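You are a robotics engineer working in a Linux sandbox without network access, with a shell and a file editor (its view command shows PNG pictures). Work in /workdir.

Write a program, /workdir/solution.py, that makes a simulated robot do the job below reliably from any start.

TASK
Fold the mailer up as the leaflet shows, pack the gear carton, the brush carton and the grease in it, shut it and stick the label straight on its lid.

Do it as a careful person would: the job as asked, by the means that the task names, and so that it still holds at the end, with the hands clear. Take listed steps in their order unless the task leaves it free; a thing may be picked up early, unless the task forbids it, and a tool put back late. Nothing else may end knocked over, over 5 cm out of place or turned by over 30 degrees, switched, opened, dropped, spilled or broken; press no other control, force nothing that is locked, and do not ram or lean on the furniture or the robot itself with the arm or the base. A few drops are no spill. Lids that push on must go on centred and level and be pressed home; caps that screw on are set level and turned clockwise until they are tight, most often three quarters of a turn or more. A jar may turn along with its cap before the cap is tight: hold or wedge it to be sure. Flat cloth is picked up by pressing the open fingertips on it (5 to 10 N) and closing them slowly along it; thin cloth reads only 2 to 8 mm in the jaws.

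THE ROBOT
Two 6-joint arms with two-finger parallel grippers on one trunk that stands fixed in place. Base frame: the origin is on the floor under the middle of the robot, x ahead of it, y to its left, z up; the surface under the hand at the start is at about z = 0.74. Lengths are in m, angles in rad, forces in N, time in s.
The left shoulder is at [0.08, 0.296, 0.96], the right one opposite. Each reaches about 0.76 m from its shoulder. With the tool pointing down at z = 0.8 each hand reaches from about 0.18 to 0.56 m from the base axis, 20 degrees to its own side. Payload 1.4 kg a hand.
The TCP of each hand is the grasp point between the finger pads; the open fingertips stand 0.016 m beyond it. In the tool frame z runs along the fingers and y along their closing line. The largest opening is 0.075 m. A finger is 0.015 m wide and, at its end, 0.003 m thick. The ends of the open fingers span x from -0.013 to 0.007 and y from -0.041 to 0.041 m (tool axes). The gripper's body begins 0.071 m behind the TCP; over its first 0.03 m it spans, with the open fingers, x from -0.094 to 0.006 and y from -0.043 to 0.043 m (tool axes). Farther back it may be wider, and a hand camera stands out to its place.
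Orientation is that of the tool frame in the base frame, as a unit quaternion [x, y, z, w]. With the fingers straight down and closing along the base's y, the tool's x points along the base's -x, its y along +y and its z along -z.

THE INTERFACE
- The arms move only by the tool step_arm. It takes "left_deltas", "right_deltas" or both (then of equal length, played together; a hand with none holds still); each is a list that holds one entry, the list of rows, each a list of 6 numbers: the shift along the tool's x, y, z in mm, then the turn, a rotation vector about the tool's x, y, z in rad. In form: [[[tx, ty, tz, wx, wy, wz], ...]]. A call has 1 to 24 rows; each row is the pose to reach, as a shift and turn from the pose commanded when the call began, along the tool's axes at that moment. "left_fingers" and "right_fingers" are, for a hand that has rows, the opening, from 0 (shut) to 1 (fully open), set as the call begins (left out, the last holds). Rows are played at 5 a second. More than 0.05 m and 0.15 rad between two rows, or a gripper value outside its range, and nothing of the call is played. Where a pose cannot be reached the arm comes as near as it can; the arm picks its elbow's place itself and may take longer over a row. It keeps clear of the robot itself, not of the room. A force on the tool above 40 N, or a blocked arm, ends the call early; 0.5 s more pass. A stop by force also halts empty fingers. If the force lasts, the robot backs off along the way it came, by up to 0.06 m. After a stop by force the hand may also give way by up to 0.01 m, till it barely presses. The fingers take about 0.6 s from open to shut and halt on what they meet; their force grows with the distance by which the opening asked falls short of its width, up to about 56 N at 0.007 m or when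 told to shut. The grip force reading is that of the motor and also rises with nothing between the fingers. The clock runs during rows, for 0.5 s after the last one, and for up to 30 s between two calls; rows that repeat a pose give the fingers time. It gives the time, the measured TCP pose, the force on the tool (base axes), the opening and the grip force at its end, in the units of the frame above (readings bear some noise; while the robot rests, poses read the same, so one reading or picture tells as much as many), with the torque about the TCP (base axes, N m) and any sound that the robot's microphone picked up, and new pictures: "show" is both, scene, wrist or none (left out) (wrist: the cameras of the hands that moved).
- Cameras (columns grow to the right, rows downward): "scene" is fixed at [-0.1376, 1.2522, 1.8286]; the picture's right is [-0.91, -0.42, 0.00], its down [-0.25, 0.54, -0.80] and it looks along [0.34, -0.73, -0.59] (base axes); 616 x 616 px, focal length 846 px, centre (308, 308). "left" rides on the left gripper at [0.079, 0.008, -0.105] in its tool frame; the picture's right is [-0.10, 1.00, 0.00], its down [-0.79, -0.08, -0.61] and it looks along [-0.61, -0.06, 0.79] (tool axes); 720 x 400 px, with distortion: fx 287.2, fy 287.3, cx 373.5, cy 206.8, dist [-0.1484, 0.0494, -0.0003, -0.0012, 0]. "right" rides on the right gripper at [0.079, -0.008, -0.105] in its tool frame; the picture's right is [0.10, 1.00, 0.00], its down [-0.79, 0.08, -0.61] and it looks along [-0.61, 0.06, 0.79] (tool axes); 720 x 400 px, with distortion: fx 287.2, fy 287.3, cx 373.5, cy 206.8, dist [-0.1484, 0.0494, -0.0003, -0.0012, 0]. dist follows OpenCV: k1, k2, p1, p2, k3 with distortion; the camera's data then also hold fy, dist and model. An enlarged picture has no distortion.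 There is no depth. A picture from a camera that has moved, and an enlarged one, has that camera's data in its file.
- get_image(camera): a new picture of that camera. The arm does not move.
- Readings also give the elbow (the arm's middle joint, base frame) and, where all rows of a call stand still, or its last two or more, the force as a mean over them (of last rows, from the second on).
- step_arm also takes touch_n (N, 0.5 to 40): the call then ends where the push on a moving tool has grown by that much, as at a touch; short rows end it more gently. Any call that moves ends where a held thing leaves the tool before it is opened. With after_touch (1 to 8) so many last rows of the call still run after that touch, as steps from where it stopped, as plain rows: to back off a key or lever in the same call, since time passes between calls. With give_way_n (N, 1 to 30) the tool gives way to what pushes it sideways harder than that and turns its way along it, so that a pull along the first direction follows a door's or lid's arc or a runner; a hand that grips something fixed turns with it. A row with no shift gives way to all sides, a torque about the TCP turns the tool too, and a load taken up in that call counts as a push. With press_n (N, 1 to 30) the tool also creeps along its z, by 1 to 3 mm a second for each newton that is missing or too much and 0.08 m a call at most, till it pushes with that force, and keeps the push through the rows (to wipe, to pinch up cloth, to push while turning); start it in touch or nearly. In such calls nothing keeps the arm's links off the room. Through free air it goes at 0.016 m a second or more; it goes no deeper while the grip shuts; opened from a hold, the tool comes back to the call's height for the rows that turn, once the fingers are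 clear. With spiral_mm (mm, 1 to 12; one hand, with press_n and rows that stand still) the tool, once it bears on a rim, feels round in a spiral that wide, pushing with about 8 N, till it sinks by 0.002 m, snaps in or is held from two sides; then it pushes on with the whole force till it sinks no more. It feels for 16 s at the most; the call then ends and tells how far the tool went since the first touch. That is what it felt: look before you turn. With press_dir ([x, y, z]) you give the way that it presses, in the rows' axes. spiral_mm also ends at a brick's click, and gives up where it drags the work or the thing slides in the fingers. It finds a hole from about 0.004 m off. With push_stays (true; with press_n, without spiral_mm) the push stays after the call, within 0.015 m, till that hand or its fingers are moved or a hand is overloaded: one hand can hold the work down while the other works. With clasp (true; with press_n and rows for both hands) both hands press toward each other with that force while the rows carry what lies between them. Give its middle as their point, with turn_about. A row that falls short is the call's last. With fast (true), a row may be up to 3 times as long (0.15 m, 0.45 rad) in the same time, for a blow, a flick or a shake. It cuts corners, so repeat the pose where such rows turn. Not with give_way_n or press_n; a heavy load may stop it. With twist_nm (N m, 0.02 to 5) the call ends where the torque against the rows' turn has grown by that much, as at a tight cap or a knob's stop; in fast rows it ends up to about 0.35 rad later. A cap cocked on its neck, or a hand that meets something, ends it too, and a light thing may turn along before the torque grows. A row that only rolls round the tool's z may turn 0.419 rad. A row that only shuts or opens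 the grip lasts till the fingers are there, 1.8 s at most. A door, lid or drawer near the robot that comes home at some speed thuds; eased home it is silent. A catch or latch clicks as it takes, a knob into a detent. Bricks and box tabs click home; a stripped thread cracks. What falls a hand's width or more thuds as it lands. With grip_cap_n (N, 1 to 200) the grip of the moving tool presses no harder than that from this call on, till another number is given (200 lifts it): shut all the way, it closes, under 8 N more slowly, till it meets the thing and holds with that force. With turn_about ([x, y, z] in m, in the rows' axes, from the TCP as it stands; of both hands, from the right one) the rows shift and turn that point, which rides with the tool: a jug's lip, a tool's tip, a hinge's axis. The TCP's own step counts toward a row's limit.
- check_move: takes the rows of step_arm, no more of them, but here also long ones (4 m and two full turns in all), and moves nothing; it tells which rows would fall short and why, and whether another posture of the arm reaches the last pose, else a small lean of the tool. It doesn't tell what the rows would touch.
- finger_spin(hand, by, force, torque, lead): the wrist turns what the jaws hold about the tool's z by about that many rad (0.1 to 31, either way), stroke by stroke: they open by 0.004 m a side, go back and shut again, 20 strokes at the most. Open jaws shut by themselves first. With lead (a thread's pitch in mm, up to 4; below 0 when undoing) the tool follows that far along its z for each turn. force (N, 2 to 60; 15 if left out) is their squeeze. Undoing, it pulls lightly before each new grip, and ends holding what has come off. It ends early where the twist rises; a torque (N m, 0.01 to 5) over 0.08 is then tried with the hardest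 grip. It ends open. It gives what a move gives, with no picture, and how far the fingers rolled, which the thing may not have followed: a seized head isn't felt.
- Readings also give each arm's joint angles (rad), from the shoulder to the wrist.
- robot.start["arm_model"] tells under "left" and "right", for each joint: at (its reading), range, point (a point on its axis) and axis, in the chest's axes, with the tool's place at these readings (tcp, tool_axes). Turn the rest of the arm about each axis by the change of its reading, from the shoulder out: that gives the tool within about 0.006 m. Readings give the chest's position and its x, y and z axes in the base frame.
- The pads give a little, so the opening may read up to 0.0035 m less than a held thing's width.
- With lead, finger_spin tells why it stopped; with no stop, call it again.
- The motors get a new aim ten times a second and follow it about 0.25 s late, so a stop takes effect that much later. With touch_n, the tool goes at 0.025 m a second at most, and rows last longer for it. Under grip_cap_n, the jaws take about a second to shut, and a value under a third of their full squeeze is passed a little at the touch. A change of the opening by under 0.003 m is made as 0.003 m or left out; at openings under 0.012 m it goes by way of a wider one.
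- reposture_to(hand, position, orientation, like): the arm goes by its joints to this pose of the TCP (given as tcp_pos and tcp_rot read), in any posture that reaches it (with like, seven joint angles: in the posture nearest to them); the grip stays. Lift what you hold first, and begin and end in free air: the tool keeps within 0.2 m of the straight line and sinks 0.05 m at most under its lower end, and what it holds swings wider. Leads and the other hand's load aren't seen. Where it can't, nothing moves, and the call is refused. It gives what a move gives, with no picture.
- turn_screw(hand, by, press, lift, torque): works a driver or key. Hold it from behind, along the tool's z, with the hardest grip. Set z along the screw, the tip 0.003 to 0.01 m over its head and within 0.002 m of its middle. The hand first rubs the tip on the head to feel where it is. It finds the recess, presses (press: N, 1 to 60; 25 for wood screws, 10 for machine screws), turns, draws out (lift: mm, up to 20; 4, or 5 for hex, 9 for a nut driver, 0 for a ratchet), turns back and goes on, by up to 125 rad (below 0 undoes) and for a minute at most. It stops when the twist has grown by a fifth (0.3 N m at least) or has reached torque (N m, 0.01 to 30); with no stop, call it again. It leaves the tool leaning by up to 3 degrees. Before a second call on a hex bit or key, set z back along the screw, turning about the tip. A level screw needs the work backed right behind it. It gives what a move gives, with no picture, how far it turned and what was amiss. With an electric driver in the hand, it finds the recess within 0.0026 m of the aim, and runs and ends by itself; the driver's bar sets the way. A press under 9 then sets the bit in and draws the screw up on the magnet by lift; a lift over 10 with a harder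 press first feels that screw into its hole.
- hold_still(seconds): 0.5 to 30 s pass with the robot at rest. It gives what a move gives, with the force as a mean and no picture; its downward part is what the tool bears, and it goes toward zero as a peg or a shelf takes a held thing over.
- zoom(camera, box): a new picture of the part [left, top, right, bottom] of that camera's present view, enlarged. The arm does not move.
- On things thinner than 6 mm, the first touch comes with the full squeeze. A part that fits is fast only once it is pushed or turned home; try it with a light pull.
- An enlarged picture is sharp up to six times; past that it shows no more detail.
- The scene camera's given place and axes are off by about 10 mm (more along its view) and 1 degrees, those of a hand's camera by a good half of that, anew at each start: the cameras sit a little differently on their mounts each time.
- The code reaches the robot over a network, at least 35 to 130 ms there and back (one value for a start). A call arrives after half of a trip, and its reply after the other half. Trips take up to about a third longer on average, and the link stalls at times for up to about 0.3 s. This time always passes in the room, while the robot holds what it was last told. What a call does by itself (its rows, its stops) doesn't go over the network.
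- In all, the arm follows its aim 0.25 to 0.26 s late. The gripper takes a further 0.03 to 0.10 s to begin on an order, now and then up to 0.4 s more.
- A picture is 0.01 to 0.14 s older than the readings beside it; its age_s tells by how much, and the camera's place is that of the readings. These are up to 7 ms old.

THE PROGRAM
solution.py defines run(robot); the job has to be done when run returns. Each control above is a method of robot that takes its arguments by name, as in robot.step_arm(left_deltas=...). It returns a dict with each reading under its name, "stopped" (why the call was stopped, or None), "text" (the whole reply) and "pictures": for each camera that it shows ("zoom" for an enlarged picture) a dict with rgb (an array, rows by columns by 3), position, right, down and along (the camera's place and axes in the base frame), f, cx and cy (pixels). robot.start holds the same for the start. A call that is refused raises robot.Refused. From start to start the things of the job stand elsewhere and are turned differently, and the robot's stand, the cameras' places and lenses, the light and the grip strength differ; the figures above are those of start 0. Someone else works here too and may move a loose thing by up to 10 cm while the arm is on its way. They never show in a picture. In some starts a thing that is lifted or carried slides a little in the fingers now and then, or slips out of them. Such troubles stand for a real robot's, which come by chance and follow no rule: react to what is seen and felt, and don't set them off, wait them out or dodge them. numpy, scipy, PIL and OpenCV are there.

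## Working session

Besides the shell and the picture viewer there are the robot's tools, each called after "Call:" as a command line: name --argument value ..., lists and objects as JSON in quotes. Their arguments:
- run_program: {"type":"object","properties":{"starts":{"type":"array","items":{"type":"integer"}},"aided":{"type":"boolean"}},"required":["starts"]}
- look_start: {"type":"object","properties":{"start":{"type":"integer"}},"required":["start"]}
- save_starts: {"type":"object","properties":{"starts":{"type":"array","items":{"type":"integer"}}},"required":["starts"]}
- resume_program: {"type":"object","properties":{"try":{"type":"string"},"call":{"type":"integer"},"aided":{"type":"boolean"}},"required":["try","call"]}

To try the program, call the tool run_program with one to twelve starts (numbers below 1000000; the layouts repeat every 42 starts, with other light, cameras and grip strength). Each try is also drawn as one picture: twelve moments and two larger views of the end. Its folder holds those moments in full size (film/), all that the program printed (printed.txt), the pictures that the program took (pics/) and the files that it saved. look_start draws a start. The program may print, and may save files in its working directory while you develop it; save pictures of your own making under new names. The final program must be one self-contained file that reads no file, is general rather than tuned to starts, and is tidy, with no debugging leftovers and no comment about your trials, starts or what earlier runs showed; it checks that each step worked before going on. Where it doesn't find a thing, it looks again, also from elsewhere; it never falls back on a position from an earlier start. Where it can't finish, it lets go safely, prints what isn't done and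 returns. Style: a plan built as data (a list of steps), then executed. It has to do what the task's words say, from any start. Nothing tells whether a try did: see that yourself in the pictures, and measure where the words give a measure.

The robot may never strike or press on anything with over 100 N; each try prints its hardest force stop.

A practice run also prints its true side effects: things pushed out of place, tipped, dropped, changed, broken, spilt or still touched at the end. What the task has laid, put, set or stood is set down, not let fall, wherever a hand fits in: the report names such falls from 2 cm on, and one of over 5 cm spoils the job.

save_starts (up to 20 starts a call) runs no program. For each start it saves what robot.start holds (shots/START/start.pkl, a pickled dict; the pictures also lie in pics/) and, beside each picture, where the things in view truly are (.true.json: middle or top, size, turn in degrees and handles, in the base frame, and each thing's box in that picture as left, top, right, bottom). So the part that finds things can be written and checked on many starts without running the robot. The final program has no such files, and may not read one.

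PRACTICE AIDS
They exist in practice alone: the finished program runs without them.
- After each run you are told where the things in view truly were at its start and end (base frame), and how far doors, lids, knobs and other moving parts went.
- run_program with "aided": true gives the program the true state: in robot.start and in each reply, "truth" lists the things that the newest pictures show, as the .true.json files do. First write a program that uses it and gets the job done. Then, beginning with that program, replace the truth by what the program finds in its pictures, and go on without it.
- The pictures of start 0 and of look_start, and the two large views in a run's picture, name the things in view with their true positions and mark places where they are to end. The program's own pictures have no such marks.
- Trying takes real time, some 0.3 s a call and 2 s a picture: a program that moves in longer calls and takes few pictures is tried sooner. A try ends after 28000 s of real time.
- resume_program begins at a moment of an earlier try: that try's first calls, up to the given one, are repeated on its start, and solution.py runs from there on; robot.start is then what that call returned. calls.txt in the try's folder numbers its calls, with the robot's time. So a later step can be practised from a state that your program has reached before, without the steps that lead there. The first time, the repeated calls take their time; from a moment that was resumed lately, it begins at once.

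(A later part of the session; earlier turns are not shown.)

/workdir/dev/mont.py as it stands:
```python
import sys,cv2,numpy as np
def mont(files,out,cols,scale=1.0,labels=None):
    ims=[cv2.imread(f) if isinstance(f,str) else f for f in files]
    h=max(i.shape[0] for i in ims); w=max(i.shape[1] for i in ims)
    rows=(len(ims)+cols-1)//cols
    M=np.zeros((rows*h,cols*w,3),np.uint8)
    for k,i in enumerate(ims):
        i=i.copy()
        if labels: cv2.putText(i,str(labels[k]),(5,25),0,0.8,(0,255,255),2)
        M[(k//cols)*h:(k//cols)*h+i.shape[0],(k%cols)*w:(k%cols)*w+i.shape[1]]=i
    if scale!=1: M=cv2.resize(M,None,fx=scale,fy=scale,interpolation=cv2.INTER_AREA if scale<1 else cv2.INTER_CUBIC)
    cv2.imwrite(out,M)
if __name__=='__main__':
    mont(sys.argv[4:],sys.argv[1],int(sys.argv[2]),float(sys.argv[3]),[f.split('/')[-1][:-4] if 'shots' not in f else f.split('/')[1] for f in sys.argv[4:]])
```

View /workdir/v/m1.png

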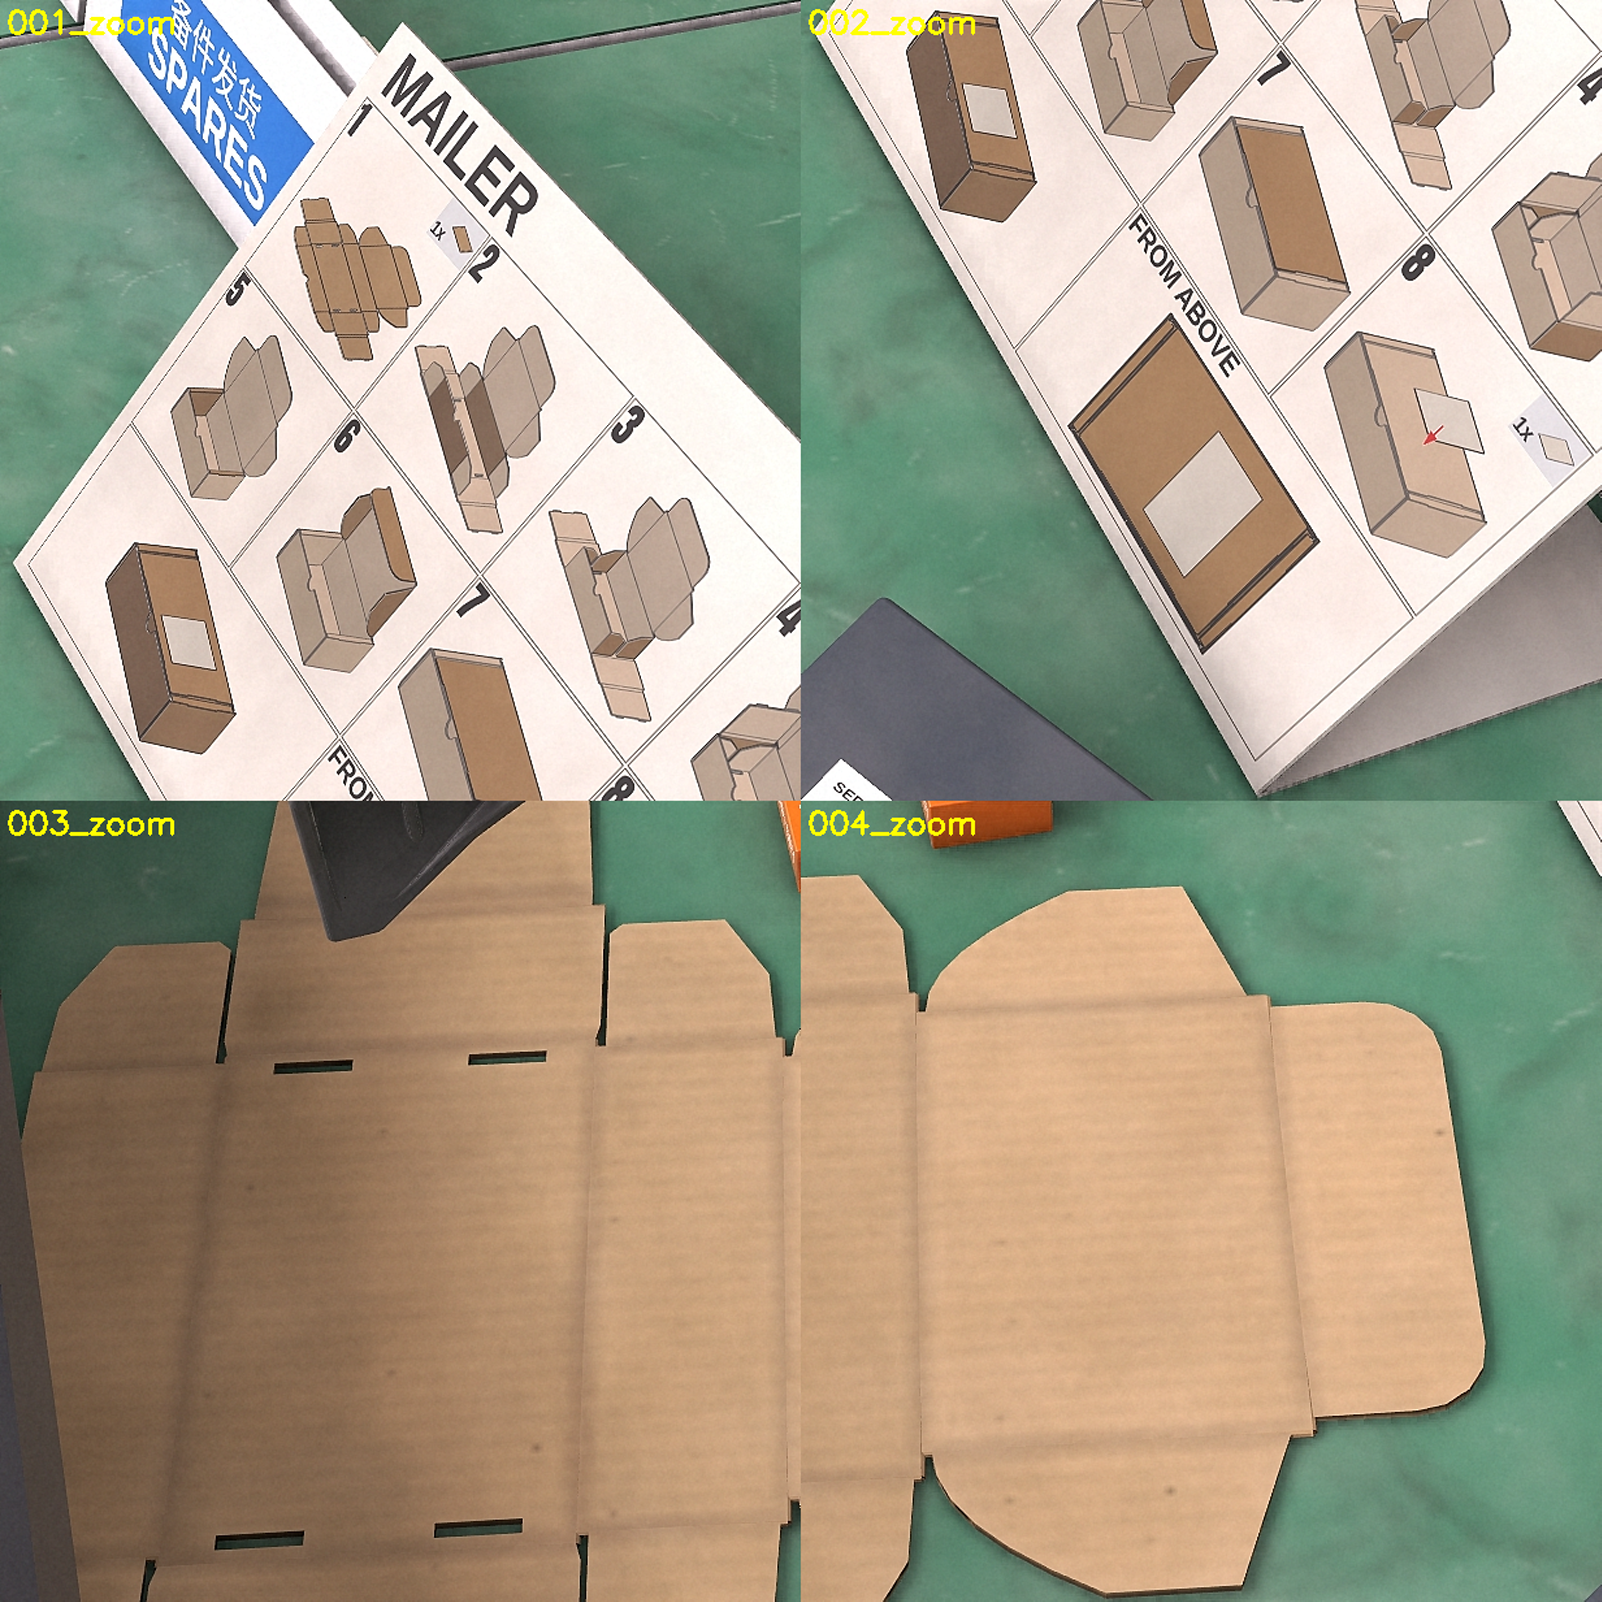

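View /workdir/v/m2.png

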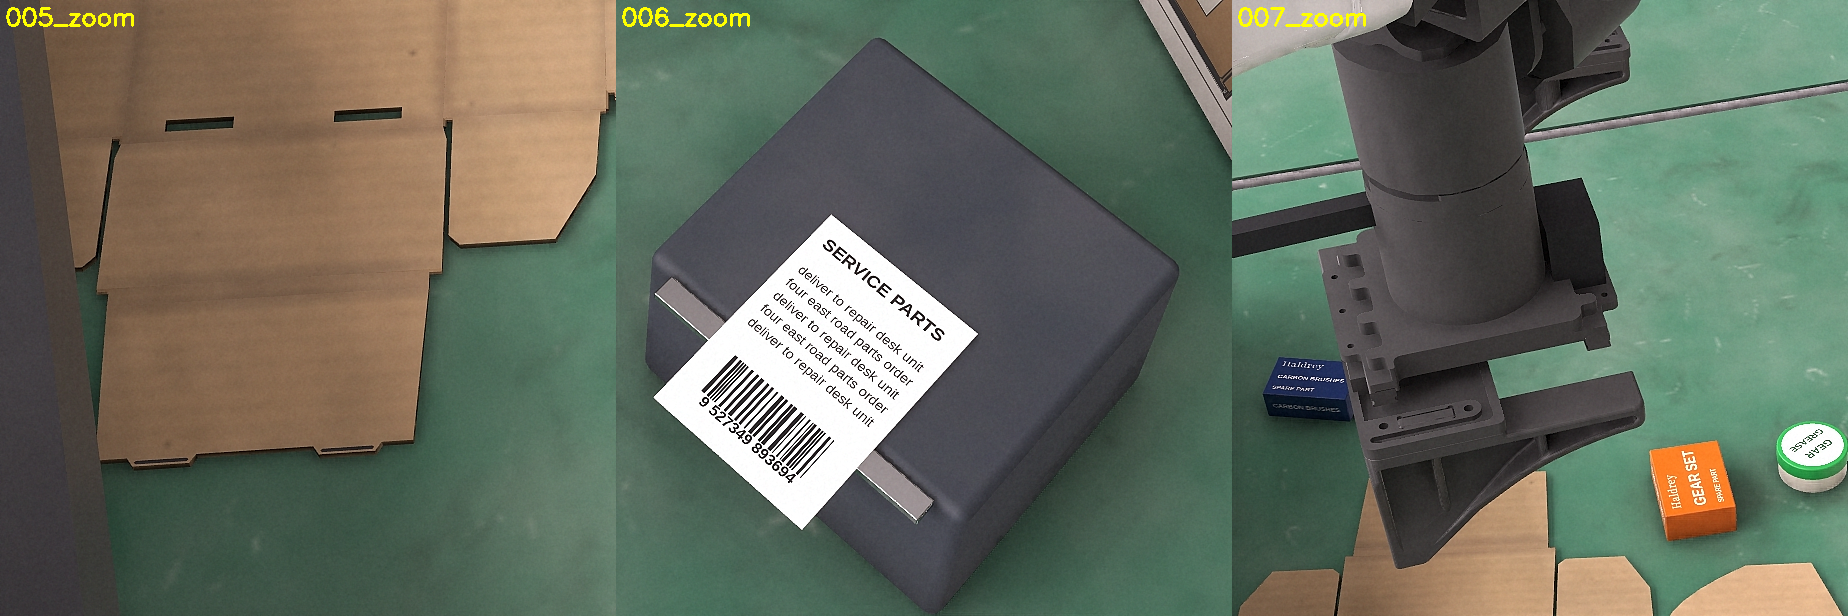

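```bash
cd /workdir; python3 -c "import mujoco; print(mujoco.__version__)"; python3 -c "
import importlib.metadata as m
print(sorted((d.name,d.version) for d in m.distributions()))"
cat > solution.py <<'E'
import numpy as np, cv2, pickle
def run(robot):
    for y in (0,1,2):
      for x in (0,1,2):
        r=robot.zoom(camera='scene',box=[330+x*85,90+y*70,330+x*85+100,90+y*70+100])
E
python3 - <<'E'
import cv2
im=cv2.imread('shots/33/pics/000_scene.png'); print(im.shape)
E
sed -i 's/330+x\*85/285+x*76/g; s/90+y\*70/40+y*45/g' solution.py; cat solution.py
```

```text
3.10.0
[('PyOpenGL', '3.1.10'), ('absl-py', '2.2.2'), ('etils', '1.12.0'), ('fsspec', '2024.12.0'), ('glfw', '2.10.0'), ('importlib_resources', '6.4.4'), ('mujoco', '3.10.0'), ('numpy', '2.3.5'), ('opencv-python-headless', '4.12.0.88'), ('pillow', '12.3.0'), ('scipy', '1.16.1'), ('typing_extensions', '4.15.0'), ('zipp', '3.21.0')]
(616, 616, 3)
import numpy as np, cv2, pickle
def run(robot):
    for y in (0,1,2):
      for x in (0,1,2):
        r=robot.zoom(camera='scene',box=[285+x*76,40+y*45,285+x*76+100,40+y*45+100])
```

Call:
run_program --starts '[33]' --aided true

```text
start 33: the program ran to its end; ended at 1 s after 9 calls; force stops 0; side effects: none; picture: runs/005_start33/film.png
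truly, at the start (base frame, m): mailer middle [0.39, -0.058, 0.741], turned -87.0 degrees; gear carton middle [0.404, 0.246, 0.75], turned 99.0 degrees; mailer inside top [0.394, -0.058, 0.743], turned -87.0 degrees; brush carton middle [0.519, 0.142, 0.749], turned 171.0 degrees; grease middle [0.608, 0.259, 0.75], turned 99.0 degrees; label middle [0.564, -0.284, 0.815], turned -111.0 degrees; mailer right front ear middle [0.312, -0.177, 0.741], turned to -0.0 degrees (shut 90.0, open 0.0); mailer front wall middle [0.305, -0.063, 0.741], turned to 0.0 degrees (shut 90.0, open 0.0); mailer right outer wall middle [0.396, -0.181, 0.741], turned to -0.0 degrees (shut 90.0, open 0.0); mailer right wall top middle [0.398, -0.213, 0.741], turned to 0.0 degrees (shut 90.0, open 0.0); mailer right inner wall middle [0.399, -0.245, 0.741], turned to 0.0 degrees (shut 90.0, open 0.0); mailer right back ear middle [0.48, -0.169, 0.741], turned to 0.0 degrees (shut 90.0, open 0.0); mailer left front ear middle [0.301, 0.052, 0.741], turned to -0.0 degrees (shut 90.0, open 0.0); mailer back wall middle [0.476, -0.054, 0.741], turned to -0.0 degrees (shut 90.0, open 0.0); mailer left outer wall middle [0.384, 0.064, 0.741], turned to -0.0 degrees (shut 90.0, open 0.0); mailer left wall top middle [0.383, 0.096, 0.741], turned to 0.0 degrees (shut 90.0, open 0.0)
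truly, at the end (base frame, m): mailer middle [0.39, -0.058, 0.741], turned -87.0 degrees; gear carton middle [0.404, 0.246, 0.75], turned 99.0 degrees; mailer inside top [0.394, -0.058, 0.743], turned -87.0 degrees; brush carton middle [0.519, 0.142, 0.749], turned 171.0 degrees; grease middle [0.608, 0.259, 0.75], turned 99.0 degrees; label middle [0.564, -0.284, 0.815], turned -111.0 degrees; mailer right front ear middle [0.312, -0.177, 0.741], turned to -0.0 degrees (shut 90.0, open 0.0); mailer front wall middle [0.305, -0.063, 0.741], turned to 0.0 degrees (shut 90.0, open 0.0); mailer right outer wall middle [0.396, -0.181, 0.741], turned to -0.0 degrees (shut 90.0, open 0.0); mailer right wall top middle [0.398, -0.213, 0.741], turned to 0.0 degrees (shut 90.0, open 0.0); mailer right inner wall middle [0.399, -0.245, 0.741], turned to 0.0 degrees (shut 90.0, open 0.0); mailer right back ear middle [0.48, -0.169, 0.741], turned to 0.0 degrees (shut 90.0, open 0.0); mailer left front ear middle [0.301, 0.052, 0.741], turned to -0.0 degrees (shut 90.0, open 0.0); mailer back wall middle [0.476, -0.054, 0.741], turned to -0.0 degrees (shut 90.0, open 0.0); mailer left outer wall middle [0.384, 0.064, 0.741], turned to -0.0 degrees (shut 90.0, open 0.0); mailer left wall top middle [0.383, 0.096, 0.741], turned to 0.0 degrees (shut 90.0, open 0.0)
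truly, parts that move: mailer right front ear turns from 90 (shut) to 0 (open) degrees: -0 at the start, -0 to -0 on the way, -0 at the end; mailer front wall turns from 90 (shut) to 0 (open) degrees: 0 at the start, 0 to 0 on the way, 0 at the end; mailer right outer wall turns from 90 (shut) to 0 (open) degrees: -0 at the start, -0 to -0 on the way, -0 at the end; mailer right wall top turns from 90 (shut) to 0 (open) degrees: 0 at the start, 0 to 0 on the way, 0 at the end; mailer right inner wall turns from 90 (shut) to 0 (open) degrees: 0 at the start, 0 to 0 on the way, 0 at the end; mailer right back ear turns from 90 (shut) to 0 (open) degrees: 0 at the start, 0 to 0 on the way, 0 at the end; mailer left front ear turns from 90 (shut) to 0 (open) degrees: -0 at the start, -0 to -0 on the way, -0 at the end; mailer back wall turns from 90 (shut) to 0 (open) degrees: -0 at the start, -0 to -0 on the way, -0 at the end
```

```bash
cd /workdir; python3 - <<'E'
import cv2,json,numpy as np,glob
S=6.16
M=np.zeros((int(190*S)+5,int(252*S)+5,3),np.uint8)
k=1
for y in range(3):
  for x in range(3):
    im=cv2.imread(f'runs/005_start33/pics/00{k}_zoom.png');k+=1
    M[int(y*45*S):int(y*45*S)+616,int(x*76*S):int(x*76*S)+616]=im
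cv2.imwrite('v/m1.png',cv2.resize(M,None,fx=1.2,fy=1.2,interpolation=cv2.INTER_CUBIC))
E
```

```text
(no output)
```

View /workdir/v/m1.png

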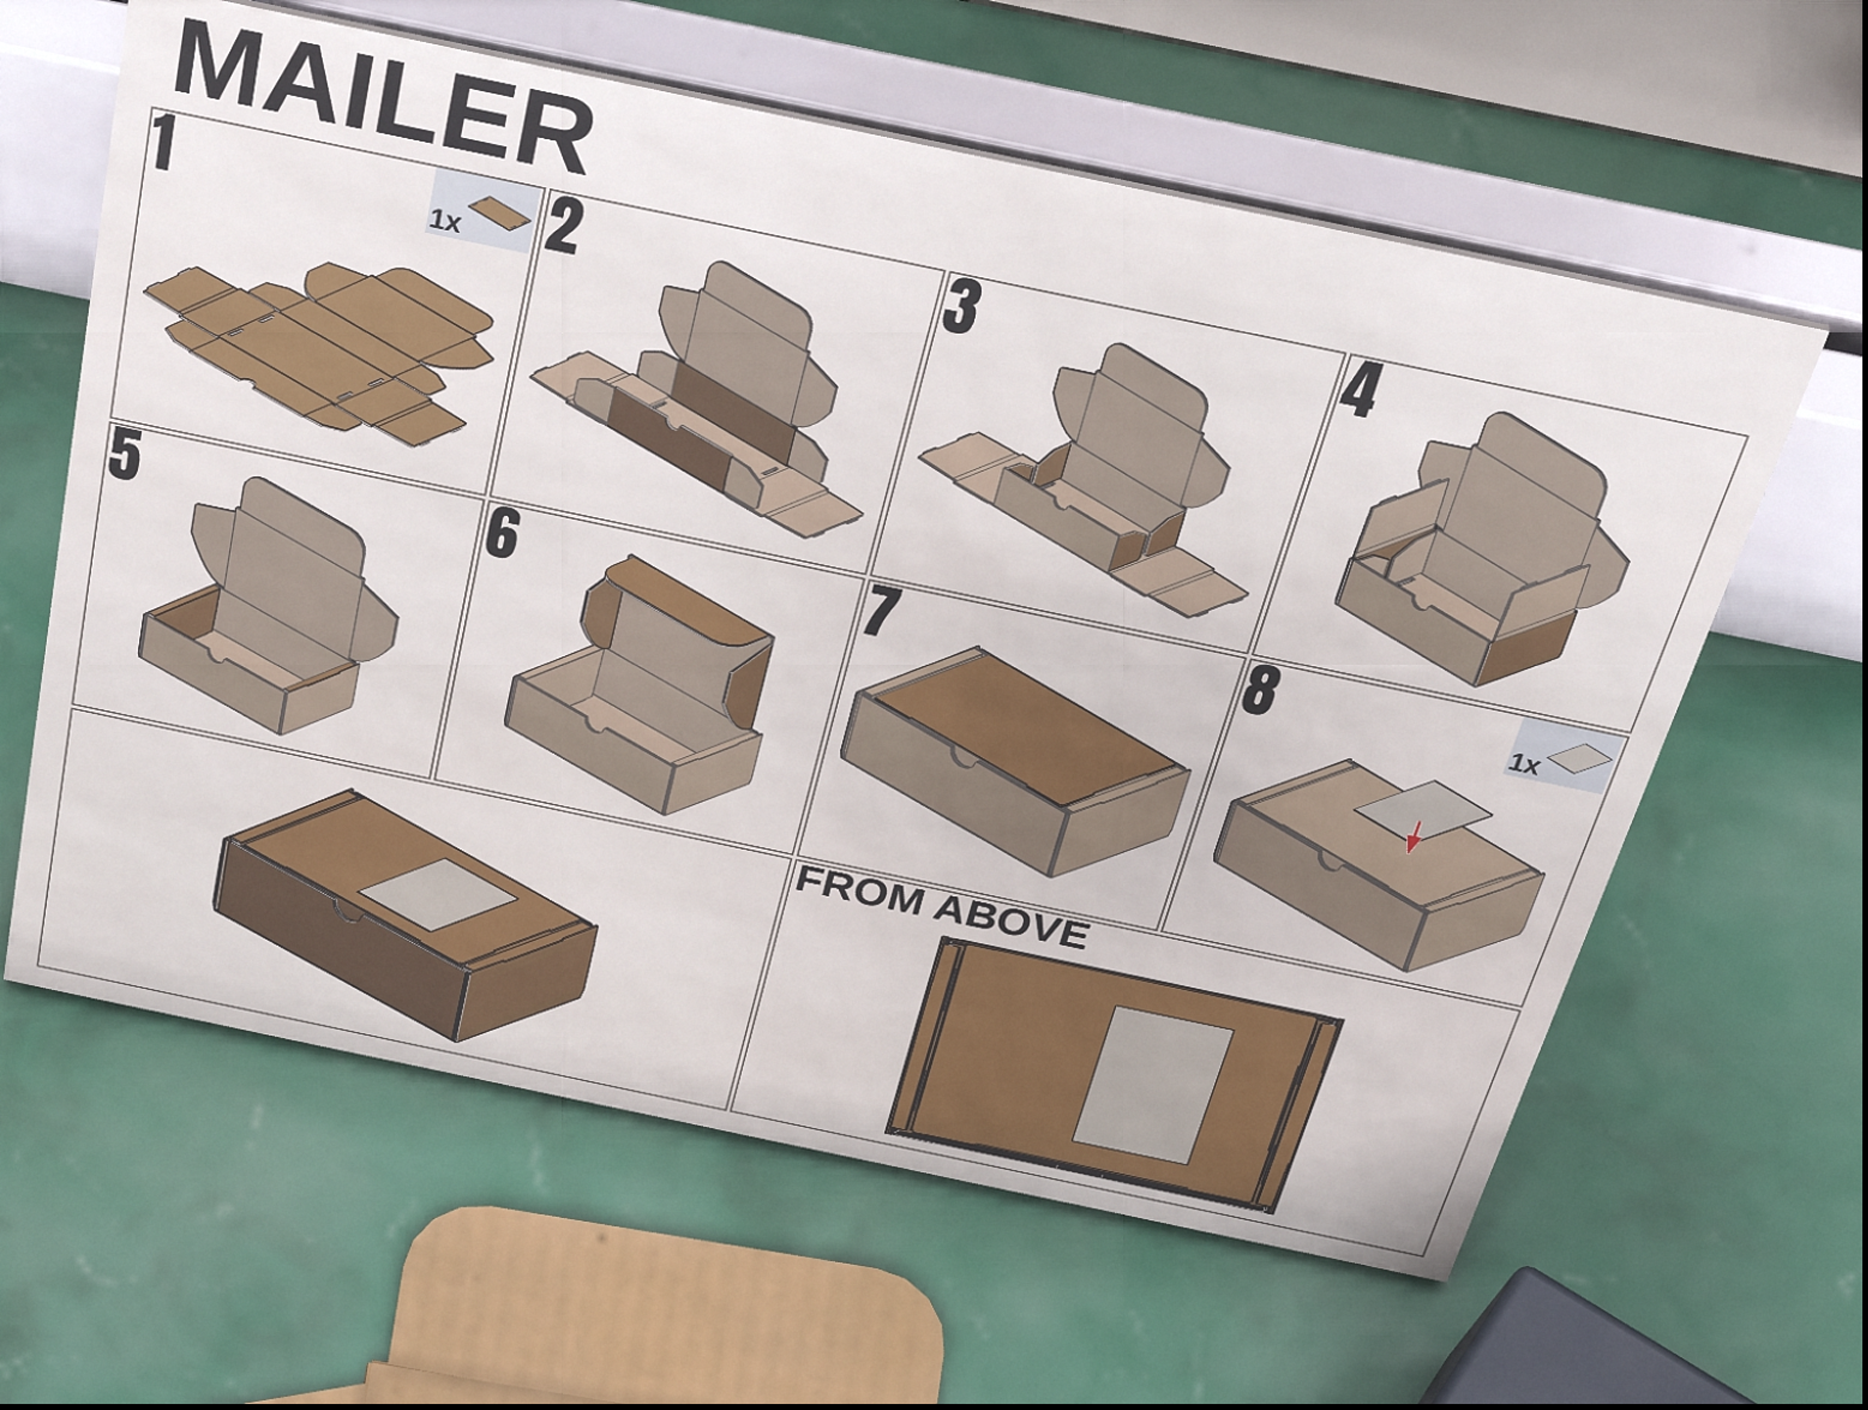

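```bash
cd /workdir; cat > dev/geo.py <<'E'
import json,numpy as np,os,collections
D=collections.defaultdict(list)
P={}
for s in range(42):
    th={}
    for c in ['scene','left','right']:
        for t in json.load(open(f'shots/{s}/pics/000_{c}.true.json'))['things']: th[t['name']]=t
    m=th['mailer']; a=np.radians(m['yaw']); c=np.array(m['centre'])
    R=np.array([[np.cos(a),-np.sin(a),0],[np.sin(a),np.cos(a),0],[0,0,1]])
    for n,t in th.items():
        if 'pivot' in t:
            D[n].append(np.r_[R.T@(t['pivot']-c),R.T@(t['centre']-c),R.T@t['axis'],R.T@(t['handles'][0]-c) if 'handles' in t else [0,0,0],t['shut_open']])
np.set_printoptions(precision=1,suppress=True,linewidth=200)
for n in sorted(D):
    a=np.mean(D[n],0); print(f'{n:28s}',len(D[n]),'piv',a[:3]*1e3,'cen',a[3:6]*1e3,'ax',a[6:9],'h',a[9:12]*1e3,a[12:])
import cv2
H=cv2.getPerspectiveTransform(np.float32([[943,937],[1343,1019],[1272,1214],[886,1132]]),np.float32([[-94.5,58],[94.5,58],[94.5,-58],[-94.5,-58]]))
print(cv2.perspectiveTransform(np.float32([[[1116,1005],[1234,1030],[1188,1165],[1073,1140]]]),H))
E
python3 dev/geo.py
```

```text
mailer back wall             33 piv [ 0.1 56.5  0. ] cen [ 0.  85.7  0. ] ax [1. 0. 0.] h [0. 0. 0.] [90.  0.]
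mailer front wall            37 piv [  0.1 -56.5   0. ] cen [  0.1 -85.2   0. ] ax [-1. -0.  0.] h [0. 0. 0.] [90.  0.]
mailer left back ear         13 piv [-89.7  86.2   0. ] cen [-114.8   84.2    0. ] ax [0. 1. 0.] h [-134.2   80.2    0. ] [90.  0.]
mailer left front ear        33 piv [-89.8 -86.2   0. ] cen [-114.8  -84.1    0. ] ax [-0.  1.  0.] h [-134.4  -80.3    0. ] [90.  0.]
mailer left inner wall       25 piv [-157.9    0.2    0. ] cen [-186.6    0.1    0. ] ax [-0.  1.  0.] h [-207.3   -0.     0. ] [90.  0.]
mailer left lid wing         7 piv [-81.9 167.6   0. ] cen [-103.2  170.1    0. ] ax [0. 1. 0.] h [-122.9  182.     0. ] [90.  0.]
mailer left outer wall       29 piv [-93.1   0.    0. ] cen [-122.4    0.1    0. ] ax [0. 1. 0.] h [0. 0. 0.] [90.  0.]
mailer left wall top         27 piv [-151.1   -0.     0. ] cen [-154.7   -0.     0. ] ax [-0.  1.  0.] h [0. 0. 0.] [90.  0.]
mailer lid                   13 piv [ -0.  114.5   0. ] cen [  0.2 169.3   0. ] ax [1. 0. 0.] h [0. 0. 0.] [90.  0.]
mailer right back ear        32 piv [90.1 86.1  0. ] cen [115.   84.1   0. ] ax [-0. -1.  0.] h [134.6  80.2   0. ] [90.  0.]
mailer right front ear       32 piv [ 90.  -86.3   0. ] cen [114.8 -84.3   0. ] ax [ 0. -1.  0.] h [134.5 -80.2   0. ] [90.  0.]
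mailer right inner wall      36 piv [158.2   0.    0. ] cen [186.7   0.    0. ] ax [ 0. -1.  0.] h [207.6  -0.    0. ] [90.  0.]
mailer right lid wing        16 piv [ 82.4 167.7   0. ] cen [103.4 170.2   0. ] ax [-0. -1.  0.] h [123.4 181.9   0. ] [90.  0.]
mailer right outer wall      34 piv [93.4 -0.   0. ] cen [122.5  -0.    0. ] ax [-0. -1.  0.] h [0. 0. 0.] [90.  0.]
mailer right wall top        33 piv [151.4  -0.1   0. ] cen [154.9  -0.    0. ] ax [-0. -1.  0.] h [0. 0. 0.] [90.  0.]
mailer tuck flap             6 piv [ -0.1 224.2   0. ] cen [ -0.1 249.5   0. ] ax [1. 0. 0.] h [ -0.  267.4   0. ] [90.  0.]
[[[ -7.4  40.4]
  [ 48.6  40. ]
  [ 48.9 -40.2]
  [ -7.  -39.8]]]
```

```bash
cd /workdir; cat > dev/base0.py <<'E'
import numpy as np, cv2, pickle, os, time
from scipy.spatial.transform import Rotation as Rot
np.set_printoptions(precision=4,suppress=True,linewidth=200)
def pose(p,R):
    T=np.eye(4); T[:3,:3]=R; T[:3,3]=p; return T
def rv(v): return Rot.from_rotvec(v).as_matrix()
DOWN=np.diag([-1.,1,-1])
def down(yaw=0,pitch=0,roll=0):
    return rv([0,0,np.radians(yaw)])@DOWN@rv([0,np.radians(pitch),0])@rv([np.radians(roll),0,0])
class Bot:
    def __init__(s,robot):
        s.r=robot; s.last=robot.start; s.log=[]
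        s.cmd={h:s.read(h) for h in('left','right')}
    def read(s,h): return pose(s.last[h+'_tcp_pos'],Rot.from_quat(s.last[h+'_tcp_rot']).as_matrix())
    def move(s,left=None,right=None,lf=None,rf=None,step=0.04,show='none',**kw):
        tg={h:t for h,t in(('left',left),('right',right)) if t is not None}
        n=1
        for h,t in tg.items():
            d=np.linalg.inv(s.cmd[h])@t
            n=max(n,int(np.ceil(np.linalg.norm(d[:3,3])/step)),int(np.ceil(Rot.from_matrix(d[:3,:3]).magnitude()/0.12)))
        a={}
        for h,t in tg.items():
            d=np.linalg.inv(s.cmd[h])@t; w=Rot.from_matrix(d[:3,:3]).as_rotvec()
            a[h+'_deltas']=[[ [float(x) for x in np.r_[d[:3,3]*1e3,w]*k/n] for k in list(range(1,n+1))+[n]]]
            s.cmd[h]=t
        if lf is not None:a['left_fingers']=lf
        if rf is not None:a['right_fingers']=rf
        if show!='none':a['show']=show
        s.last=s.r.step_arm(**a,**kw); s.log.append((dict(s.cmd),s.last))
        return s.last
E
cat dev/base0.py - > solution.py <<'E'
def zoom_at(b,p,size):
    c=b.r.start['pictures']['scene']; d=np.array(p)-c['position']; z=d@c['along']
    u=c['f']*(d@c['right'])/z+c['cx']; v=c['f']*(d@c['down'])/z+c['cy']; h=c['f']*size/z/2
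    return b.r.zoom(camera='scene',box=[int(u-h),int(v-h),int(u+h),int(v+h)])
def run(robot):
    print(os.getcwd())
    b=Bot(robot)
    r=b.move(left=pose([0.35,0.35,0.95],down(0)),right=pose([0.33,-0.1,0.90],down(-10)))
    print(r['text'], r.keys())
    zoom_at(b,[0.36,-0.1,0.95],0.2)
    r=b.move(right=pose([0.33,-0.1,0.90],down(80)),rf=0); zoom_at(b,[0.33,-0.08,0.95],0.2)
    print(r['text'])
    r=b.move(right=pose([0.33,-0.1,0.90],down(80)),rf=0.6,show='wrist'); zoom_at(b,[0.33,-0.08,0.95],0.2)
    r=b.move(right=pose([0.33,-0.1,0.90],down(-80)),rf=0.6); zoom_at(b,[0.33,-0.12,0.95],0.2)
    r=b.move(right=pose([0.33,-0.1,0.90],down(-10,0,50)),rf=0); zoom_at(b,[0.35,-0.1,0.93],0.2)
    r=b.move(right=pose([0.33,-0.1,0.90],down(-10,0,-50)),rf=0,show='wrist'); zoom_at(b,[0.35,-0.1,0.93],0.2)
    print(r['text'])
    print(robot.check_move(right_deltas=[[[0,0,-500,0,0,0]]]))
    pickle.dump(b.log,open('log.pkl','wb'))
E
```

```text
(no output)
```

Call:
run_program --starts '[7]'

```text
start 7: the program crashed; ended at 7 s after 7 calls; force stops 0; side effects: none; picture: runs/006_start7/film.png
truly, at the start (base frame, m): mailer middle [0.417, -0.139, 0.741], turned 10.0 degrees; gear carton middle [0.451, 0.277, 0.75], turned 14.0 degrees; mailer inside top [0.416, -0.135, 0.743], turned 10.0 degrees; brush carton middle [0.356, 0.226, 0.749], turned -83.0 degrees; grease middle [0.575, 0.113, 0.75], turned 45.0 degrees; label middle [0.307, -0.408, 0.815], turned -113.0 degrees; mailer left outer wall middle [0.297, -0.161, 0.741], turned to -0.0 degrees (shut 90.0, open 0.0); mailer left wall top middle [0.265, -0.167, 0.741], turned to 0.0 degrees (shut 90.0, open 0.0); mailer left inner wall middle [0.233, -0.172, 0.741], turned to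 0.0 degrees (shut 90.0, open 0.0); mailer left back ear middle [0.289, -0.077, 0.741], turned to 0.0 degrees (shut 90.0, open 0.0); mailer left front ear middle [0.319, -0.242, 0.741], turned to -0.0 degrees (shut 90.0, open 0.0); mailer back wall middle [0.402, -0.055, 0.741], turned to -0.0 degrees (shut 90.0, open 0.0); mailer front wall middle [0.432, -0.223, 0.741], turned to 0.0 degrees (shut 90.0, open 0.0); mailer left lid wing middle [0.285, 0.01, 0.741], turned to 0.0 degrees (shut 90.0, open 0.0); mailer lid middle [0.387, 0.028, 0.741], turned to -0.0 degrees (shut 90.0, open 0.0); label feeder middle [0.346, -0.424, 0.777], turned -113.0 degrees
truly, at the end (base frame, m): mailer middle [0.417, -0.139, 0.741], turned 10.0 degrees; gear carton middle [0.451, 0.277, 0.75], turned 14.0 degrees; mailer inside top [0.416, -0.135, 0.743], turned 10.0 degrees; brush carton middle [0.356, 0.226, 0.749], turned -83.0 degrees; grease middle [0.575, 0.113, 0.75], turned 45.0 degrees; label middle [0.307, -0.408, 0.815], turned -113.0 degrees; mailer left back ear middle [0.289, -0.077, 0.741], turned to 0.0 degrees (shut 90.0, open 0.0); mailer left outer wall middle [0.297, -0.161, 0.741], turned to -0.0 degrees (shut 90.0, open 0.0); mailer back wall middle [0.402, -0.055, 0.741], turned to -0.0 degrees (shut 90.0, open 0.0); mailer left wall top middle [0.265, -0.167, 0.741], turned to 0.0 degrees (shut 90.0, open 0.0); mailer left inner wall middle [0.233, -0.172, 0.741], turned to 0.0 degrees (shut 90.0, open 0.0); mailer left lid wing middle [0.285, 0.01, 0.741], turned to 0.0 degrees (shut 90.0, open 0.0); mailer left front ear middle [0.319, -0.242, 0.741], turned to -0.0 degrees (shut 90.0, open 0.0); mailer lid middle [0.387, 0.028, 0.741], turned to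 -0.0 degrees (shut 90.0, open 0.0); mailer front wall middle [0.432, -0.223, 0.741], turned to 0.0 degrees (shut 90.0, open 0.0); mailer right back ear middle [0.515, -0.036, 0.741], turned to 0.0 degrees (shut 90.0, open 0.0)
truly, parts that move: mailer left outer wall turns from 90 (shut) to 0 (open) degrees: -0 at the start, -0 to -0 on the way, -0 at the end; mailer left wall top turns from 90 (shut) to 0 (open) degrees: 0 at the start, 0 to 0 on the way, 0 at the end; mailer left inner wall turns from 90 (shut) to 0 (open) degrees: 0 at the start, 0 to 0 on the way, 0 at the end; mailer left back ear turns from 90 (shut) to 0 (open) degrees: 0 at the start, 0 to 0 on the way, 0 at the end; mailer left front ear turns from 90 (shut) to 0 (open) degrees: -0 at the start, -0 to -0 on the way, -0 at the end; mailer back wall turns from 90 (shut) to 0 (open) degrees: -0 at the start, -0 to -0 on the way, -0 at the end; mailer front wall turns from 90 (shut) to 0 (open) degrees: 0 at the start, 0 to 0 on the way, 0 at the end; mailer left lid wing turns from 90 (shut) to 0 (open) degrees: 0 at the start, 0 to 0 on the way, 0 at the end
085, 0.996, 0.002, 0.002]
right_force: [2.0, 0.9, 0.9]
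right_torque: [0.0, 0.07, 0.04]
right_gripper_width: 0.0749
right_gripper_force: 0.0
right_joint angles: [0.55, 0.398, 0.0, 1.663, 1.077, 1.569, 0.721]
right_elbow: [0.1641, -0.2357, 1.2032]
left joints allow a turn about the tool's z of: [1.92, -2.269]
right joints allow a turn about the tool's z of: [1.222, -2.967]
chest position: [-0.0001, -0.0002, 0.96]
chest axes: [[1.0, 0.0, 0.0], [0.0, 1.0, 0.0], [0.0, 0.0, 1.0]] dict_keys(['stopped', 'text', 't', 'left_tcp_pos', 'left_tcp_rot', 'left_force', 'left_torque', 'left_gripper_width', 'left_gripper_force', 'left_joint angles', 'left_elbow', 'right_tcp_pos', 'right_tcp_rot', 'right_force', 'right_torque', 'right_gripper_width', 'right_gripper_force', 'right_joint angles', 'right_elbow', "left joints allow a turn about the tool's z of", "right joints allow a turn about the tool's z of", 'chest position', 'chest axes', 'pictures'])
t: 5.2
left_tcp_pos: [0.3498, 0.3507, 0.9515]
left_tcp_rot: [0.002, 1.0, 0.001, 0.0]
left_force: [-1.7, -0.3, -0.3]
left_torque: [-0.04, 0.01, -0.02]
left_gripper_width: 0.0749
left_gripper_force: 0.1
left_joint angles: [-0.148, 0.253, 0.0, 1.653, 1.236, 1.573, -0.15]
left_elbow: [0.1449, 0.3131, 1.2159]
right_tcp_pos: [0.3313, -0.0998, 0.8987]
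right_tcp_rot: [-0.641, 0.768, 0.001, -0.002]
right_force: [0.9, 0.2, 0.1]
right_torque: [0.0, 0.01, 0.0]
right_gripper_width: 0.0
right_gripper_force: 45.6
right_joint angles: [0.716, 0.415, 0.0, 1.646, 1.084, 1.567, -0.675]
right_elbow: [0.156, -0.2171, 1.201]
right joints allow a turn about the tool's z of: [2.793, -1.396]
chest position: [-0.0001, -0.0002, 0.96]
chest axes: [[1.0, 0.0, 0.0], [0.0, 1.0, 0.0], [0.0, 0.0, 1.0]]
Traceback (most recent call last):
  File "solution.py", line 44, in run
    r=b.move(right=pose([0.33,-0.1,0.90],down(-80)),rf=0.6); zoom_at(b,[0.33,-0.12,0.95],0.2)
  File "solution.py", line 29, in move
    s.last=s.r.step_arm(**a,**kw); s.log.append((dict(s.cmd),s.last))
           ~~~~~~~~~~~~^^^^^^^^^^
Refused: the rows must be a list of 1 to 24 entries
```

```bash
cd /workdir; head -c 300 runs/006_start7/printed.txt; sed -i 's/\/0.12)))/\/0.14)))/' dev/base0.py solution.py
```

```text
/workdir/runs/006_start7
t: 1.6
left_tcp_pos: [0.3497, 0.3506, 0.9515]
left_tcp_rot: [0.001, 1.0, 0.001, 0.0]
left_force: [-2.0, 0.1, -0.7]
left_torque: [-0.01, -0.02, 0.0]
left_gripper_width: 0.0749
left_gripper_force: 0.0
left_joint angles: [-0.148, 0.253, 0.0, 1.653, 1.236, 1.573, -0.15]
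left_elb
```

Call:
run_program --starts '[7]' --aided true

```text
start 7: the program ran to its end; ended at 16 s after 13 calls; force stops 0; side effects: none; picture: runs/007_start7/film.png
truly, at the start (base frame, m): mailer middle [0.417, -0.139, 0.741], turned 10.0 degrees; gear carton middle [0.451, 0.277, 0.75], turned 14.0 degrees; mailer inside top [0.416, -0.135, 0.743], turned 10.0 degrees; brush carton middle [0.356, 0.226, 0.749], turned -83.0 degrees; grease middle [0.575, 0.113, 0.75], turned 45.0 degrees; label middle [0.307, -0.408, 0.815], turned -113.0 degrees; mailer left outer wall middle [0.297, -0.161, 0.741], turned to -0.0 degrees (shut 90.0, open 0.0); mailer left wall top middle [0.265, -0.167, 0.741], turned to 0.0 degrees (shut 90.0, open 0.0); mailer left inner wall middle [0.233, -0.172, 0.741], turned to 0.0 degrees (shut 90.0, open 0.0); mailer left back ear middle [0.289, -0.077, 0.741], turned to 0.0 degrees (shut 90.0, open 0.0); mailer left front ear middle [0.319, -0.242, 0.741], turned to -0.0 degrees (shut 90.0, open 0.0); mailer back wall middle [0.402, -0.055, 0.741], turned to -0.0 degrees (shut 90.0, open 0.0); mailer front wall middle [0.432, -0.223, 0.741], turned to 0.0 degrees (shut 90.0, open 0.0); mailer left lid wing middle [0.285, 0.01, 0.741], turned to 0.0 degrees (shut 90.0, open 0.0); mailer lid middle [0.387, 0.028, 0.741], turned to -0.0 degrees (shut 90.0, open 0.0); label feeder middle [0.346, -0.424, 0.777], turned -113.0 degrees
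truly, at the end (base frame, m): mailer middle [0.417, -0.139, 0.741], turned 10.0 degrees; gear carton middle [0.451, 0.277, 0.75], turned 14.0 degrees; mailer inside top [0.416, -0.135, 0.743], turned 10.0 degrees; brush carton middle [0.356, 0.226, 0.749], turned -83.0 degrees; grease middle [0.575, 0.113, 0.75], turned 45.0 degrees; label middle [0.307, -0.408, 0.815], turned -113.0 degrees; mailer left back ear middle [0.289, -0.077, 0.741], turned to 0.0 degrees (shut 90.0, open 0.0); mailer left outer wall middle [0.297, -0.161, 0.741], turned to -0.0 degrees (shut 90.0, open 0.0); mailer back wall middle [0.402, -0.055, 0.741], turned to -0.0 degrees (shut 90.0, open 0.0); mailer left wall top middle [0.265, -0.167, 0.741], turned to 0.0 degrees (shut 90.0, open 0.0); mailer left lid wing middle [0.285, 0.01, 0.741], turned to 0.0 degrees (shut 90.0, open 0.0); mailer left inner wall middle [0.233, -0.172, 0.741], turned to 0.0 degrees (shut 90.0, open 0.0); mailer lid middle [0.387, 0.028, 0.741], turned to -0.0 degrees (shut 90.0, open 0.0); mailer left front ear middle [0.319, -0.242, 0.741], turned to -0.0 degrees (shut 90.0, open 0.0); mailer front wall middle [0.432, -0.223, 0.741], turned to 0.0 degrees (shut 90.0, open 0.0); mailer right back ear middle [0.515, -0.036, 0.741], turned to 0.0 degrees (shut 90.0, open 0.0)
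truly, parts that move: mailer left outer wall turns from 90 (shut) to 0 (open) degrees: -0 at the start, -0 to -0 on the way, -0 at the end; mailer left wall top turns from 90 (shut) to 0 (open) degrees: 0 at the start, 0 to 0 on the way, 0 at the end; mailer left inner wall turns from 90 (shut) to 0 (open) degrees: 0 at the start, 0 to 0 on the way, 0 at the end; mailer left back ear turns from 90 (shut) to 0 (open) degrees: 0 at the start, 0 to 0 on the way, 0 at the end; mailer left front ear turns from 90 (shut) to 0 (open) degrees: -0 at the start, -0 to -0 on the way, -0 at the end; mailer back wall turns from 90 (shut) to 0 (open) degrees: -0 at the start, -0 to -0 on the way, -0 at the end; mailer front wall turns from 90 (shut) to 0 (open) degrees: 0 at the start, 0 to 0 on the way, 0 at the end; mailer left lid wing turns from 90 (shut) to 0 (open) degrees: 0 at the start, 0 to 0 on the way, 0 at the end
35, 0.743], 'size': [0.142, 0.086], 'yaw': 10.0}, {'name': 'brush carton', 'centre': [0.356, 0.226, 0.749], 'size': [0.05, 0.034, 0.018], 'yaw': -83.0, 'tilt': 0, 'foot_top_z': [0.74, 0.758]}, {'name': 'grease', 'centre': [0.575, 0.113, 0.75], 'size': [0.042, 0.042, 0.02], 'yaw': 45.0, 'tilt': 0, 'foot_top_z': [0.74, 0.76]}, {'name': 'label', 'centre': [0.307, -0.408, 0.815], 'size': [0.056, 0.08, 0.0], 'yaw': -113.0, 'tilt': 0, 'foot_top_z': [0.815, 0.816]}, {'name': 'mailer left back ear', 'centre': [0.289, -0.077, 0.741], 'handles': [[0.271, -0.084, 0.741]], 'moves': 'turns', 'axis': [-0.18, 0.98, 0.0], 'pivot': [0.313, -0.07, 0.741], 'now': 0.0, 'shut_open': [90.0, 0.0]}, {'name': 'mailer left outer wall', 'centre': [0.297, -0.161, 0.741], 'moves': 'turns', 'axis': [-0.18, 0.98, 0.0], 'pivot': [0.325, -0.156, 0.741], 'now': -0.0, 'shut_open': [90.0, 0.0]},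 {'name': 'mailer back wall', 'centre': [0.402, -0.055, 0.741], 'moves': 'turns', 'axis': [0.98, 0.18, 0.0], 'pivot': [0.407, -0.084, 0.741], 'now': -0.0, 'shut_open': [90.0, 0.0]}, {'name': 'mailer left wall top', 'centre': [0.265, -0.167, 0.741], 'moves': 'turns', 'axis': [-0.18, 0.98, 0.0], 'pivot': [0.268, -0.166, 0.741], 'now': 0.0, 'shut_open': [90.0, 0.0]}, {'name': 'mailer left lid wing', 'centre': [0.285, 0.01, 0.741], 'handles': [[0.264, 0.018, 0.741]], 'moves': 'turns', 'axis': [-0.18, 0.98, 0.0], 'pivot': [0.307, 0.011, 0.741], 'now': 0.0, 'shut_open': [90.0, 0.0]}, {'name': 'mailer left inner wall', 'centre': [0.233, -0.172, 0.741], 'handles': [[0.213, -0.176, 0.741]], 'moves': 'turns', 'axis': [-0.18, 0.98, 0.0], 'pivot': [0.262, -0.167, 0.741], 'now': 0.0, 'shut_open': [90.0, 0.0]}, {'name': 'mailer lid', 'centre': [0.387, 0.028, 0.741], 'moves': 'turns', 'axis': [0.98, 0.18, 0.0], 'pivot': [0.397, -0.026, 0.741], 'now': -0.0, 'shut_open': [90.0, 0.0]}, {'name': 'mailer left front ear', 'centre': [0.319, -0.242, 0.741], 'handles': [[0.299, -0.242, 0.741]], 'moves': 'turns', 'axis': [-0.18, 0.98, 0.0], 'pivot': [0.344, -0.24, 0.741], 'now': -0.0, 'shut_open': [90.0, 0.0]}, {'name': 'mailer front wall', 'centre': [0.432, -0.223, 0.741], 'moves': 'turns', 'axis': [-0.98, -0.18, 0.0], 'pivot': [0.427, -0.195, 0.741], 'now': 0.0, 'shut_open': [90.0, 0.0]}, {'name': 'mailer right back ear', 'centre': [0.515, -0.036, 0.741], 'handles': [[0.535, -0.036, 0.741]], 'moves': 'turns', 'axis': [0.18, -0.98, 0.0], 'pivot': [0.49, -0.038, 0.741], 'now': 0.0, 'shut_open': [90.0, 0.0]}], 'pictures': {}}
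```

```bash
cd /workdir; ls runs/007_start7/pics | tr '\n' ' '; tail -1 runs/007_start7/printed.txt | head -c 500; python3 dev/mont.py v/m1.png 3 1 runs/007_start7/pics/*zoom.png; python3 dev/mont.py v/m2.png 2 1.2 runs/007_start7/pics/0*_right.png
```

```text
000_left.json 000_left.png 000_right.json 000_right.png 000_scene.json 000_scene.png 002_zoom.json 002_zoom.png 004_zoom.json 004_zoom.png 005_right.json 005_right.png 007_zoom.json 007_zoom.png 009_zoom.json 009_zoom.png 012_zoom.json 012_zoom.png 013_right.json 013_right.png 015_zoom.json 015_zoom.png {'stopped': None, 'text': 'right hand would fall short: row 1 (row 1: joint 3, 4 at its end (1 is at the shoulder); short by 0.489 m and 0.0 rad; no clear posture reaches the last pose from here)', 'right hand would fall short': 'row 1 (row 1: joint 3, 4 at its end (1 is at the shoulder); short by 0.489 m and 0.0 rad; no clear posture reaches the last pose from here)', 'truth': [{'name': 'mailer', 'centre': [0.417, -0.139, 0.741], 'size': [0.186, 0.113, 0.003], 'yaw': 10.0, 'tilt': 0, 'foot_top_
```

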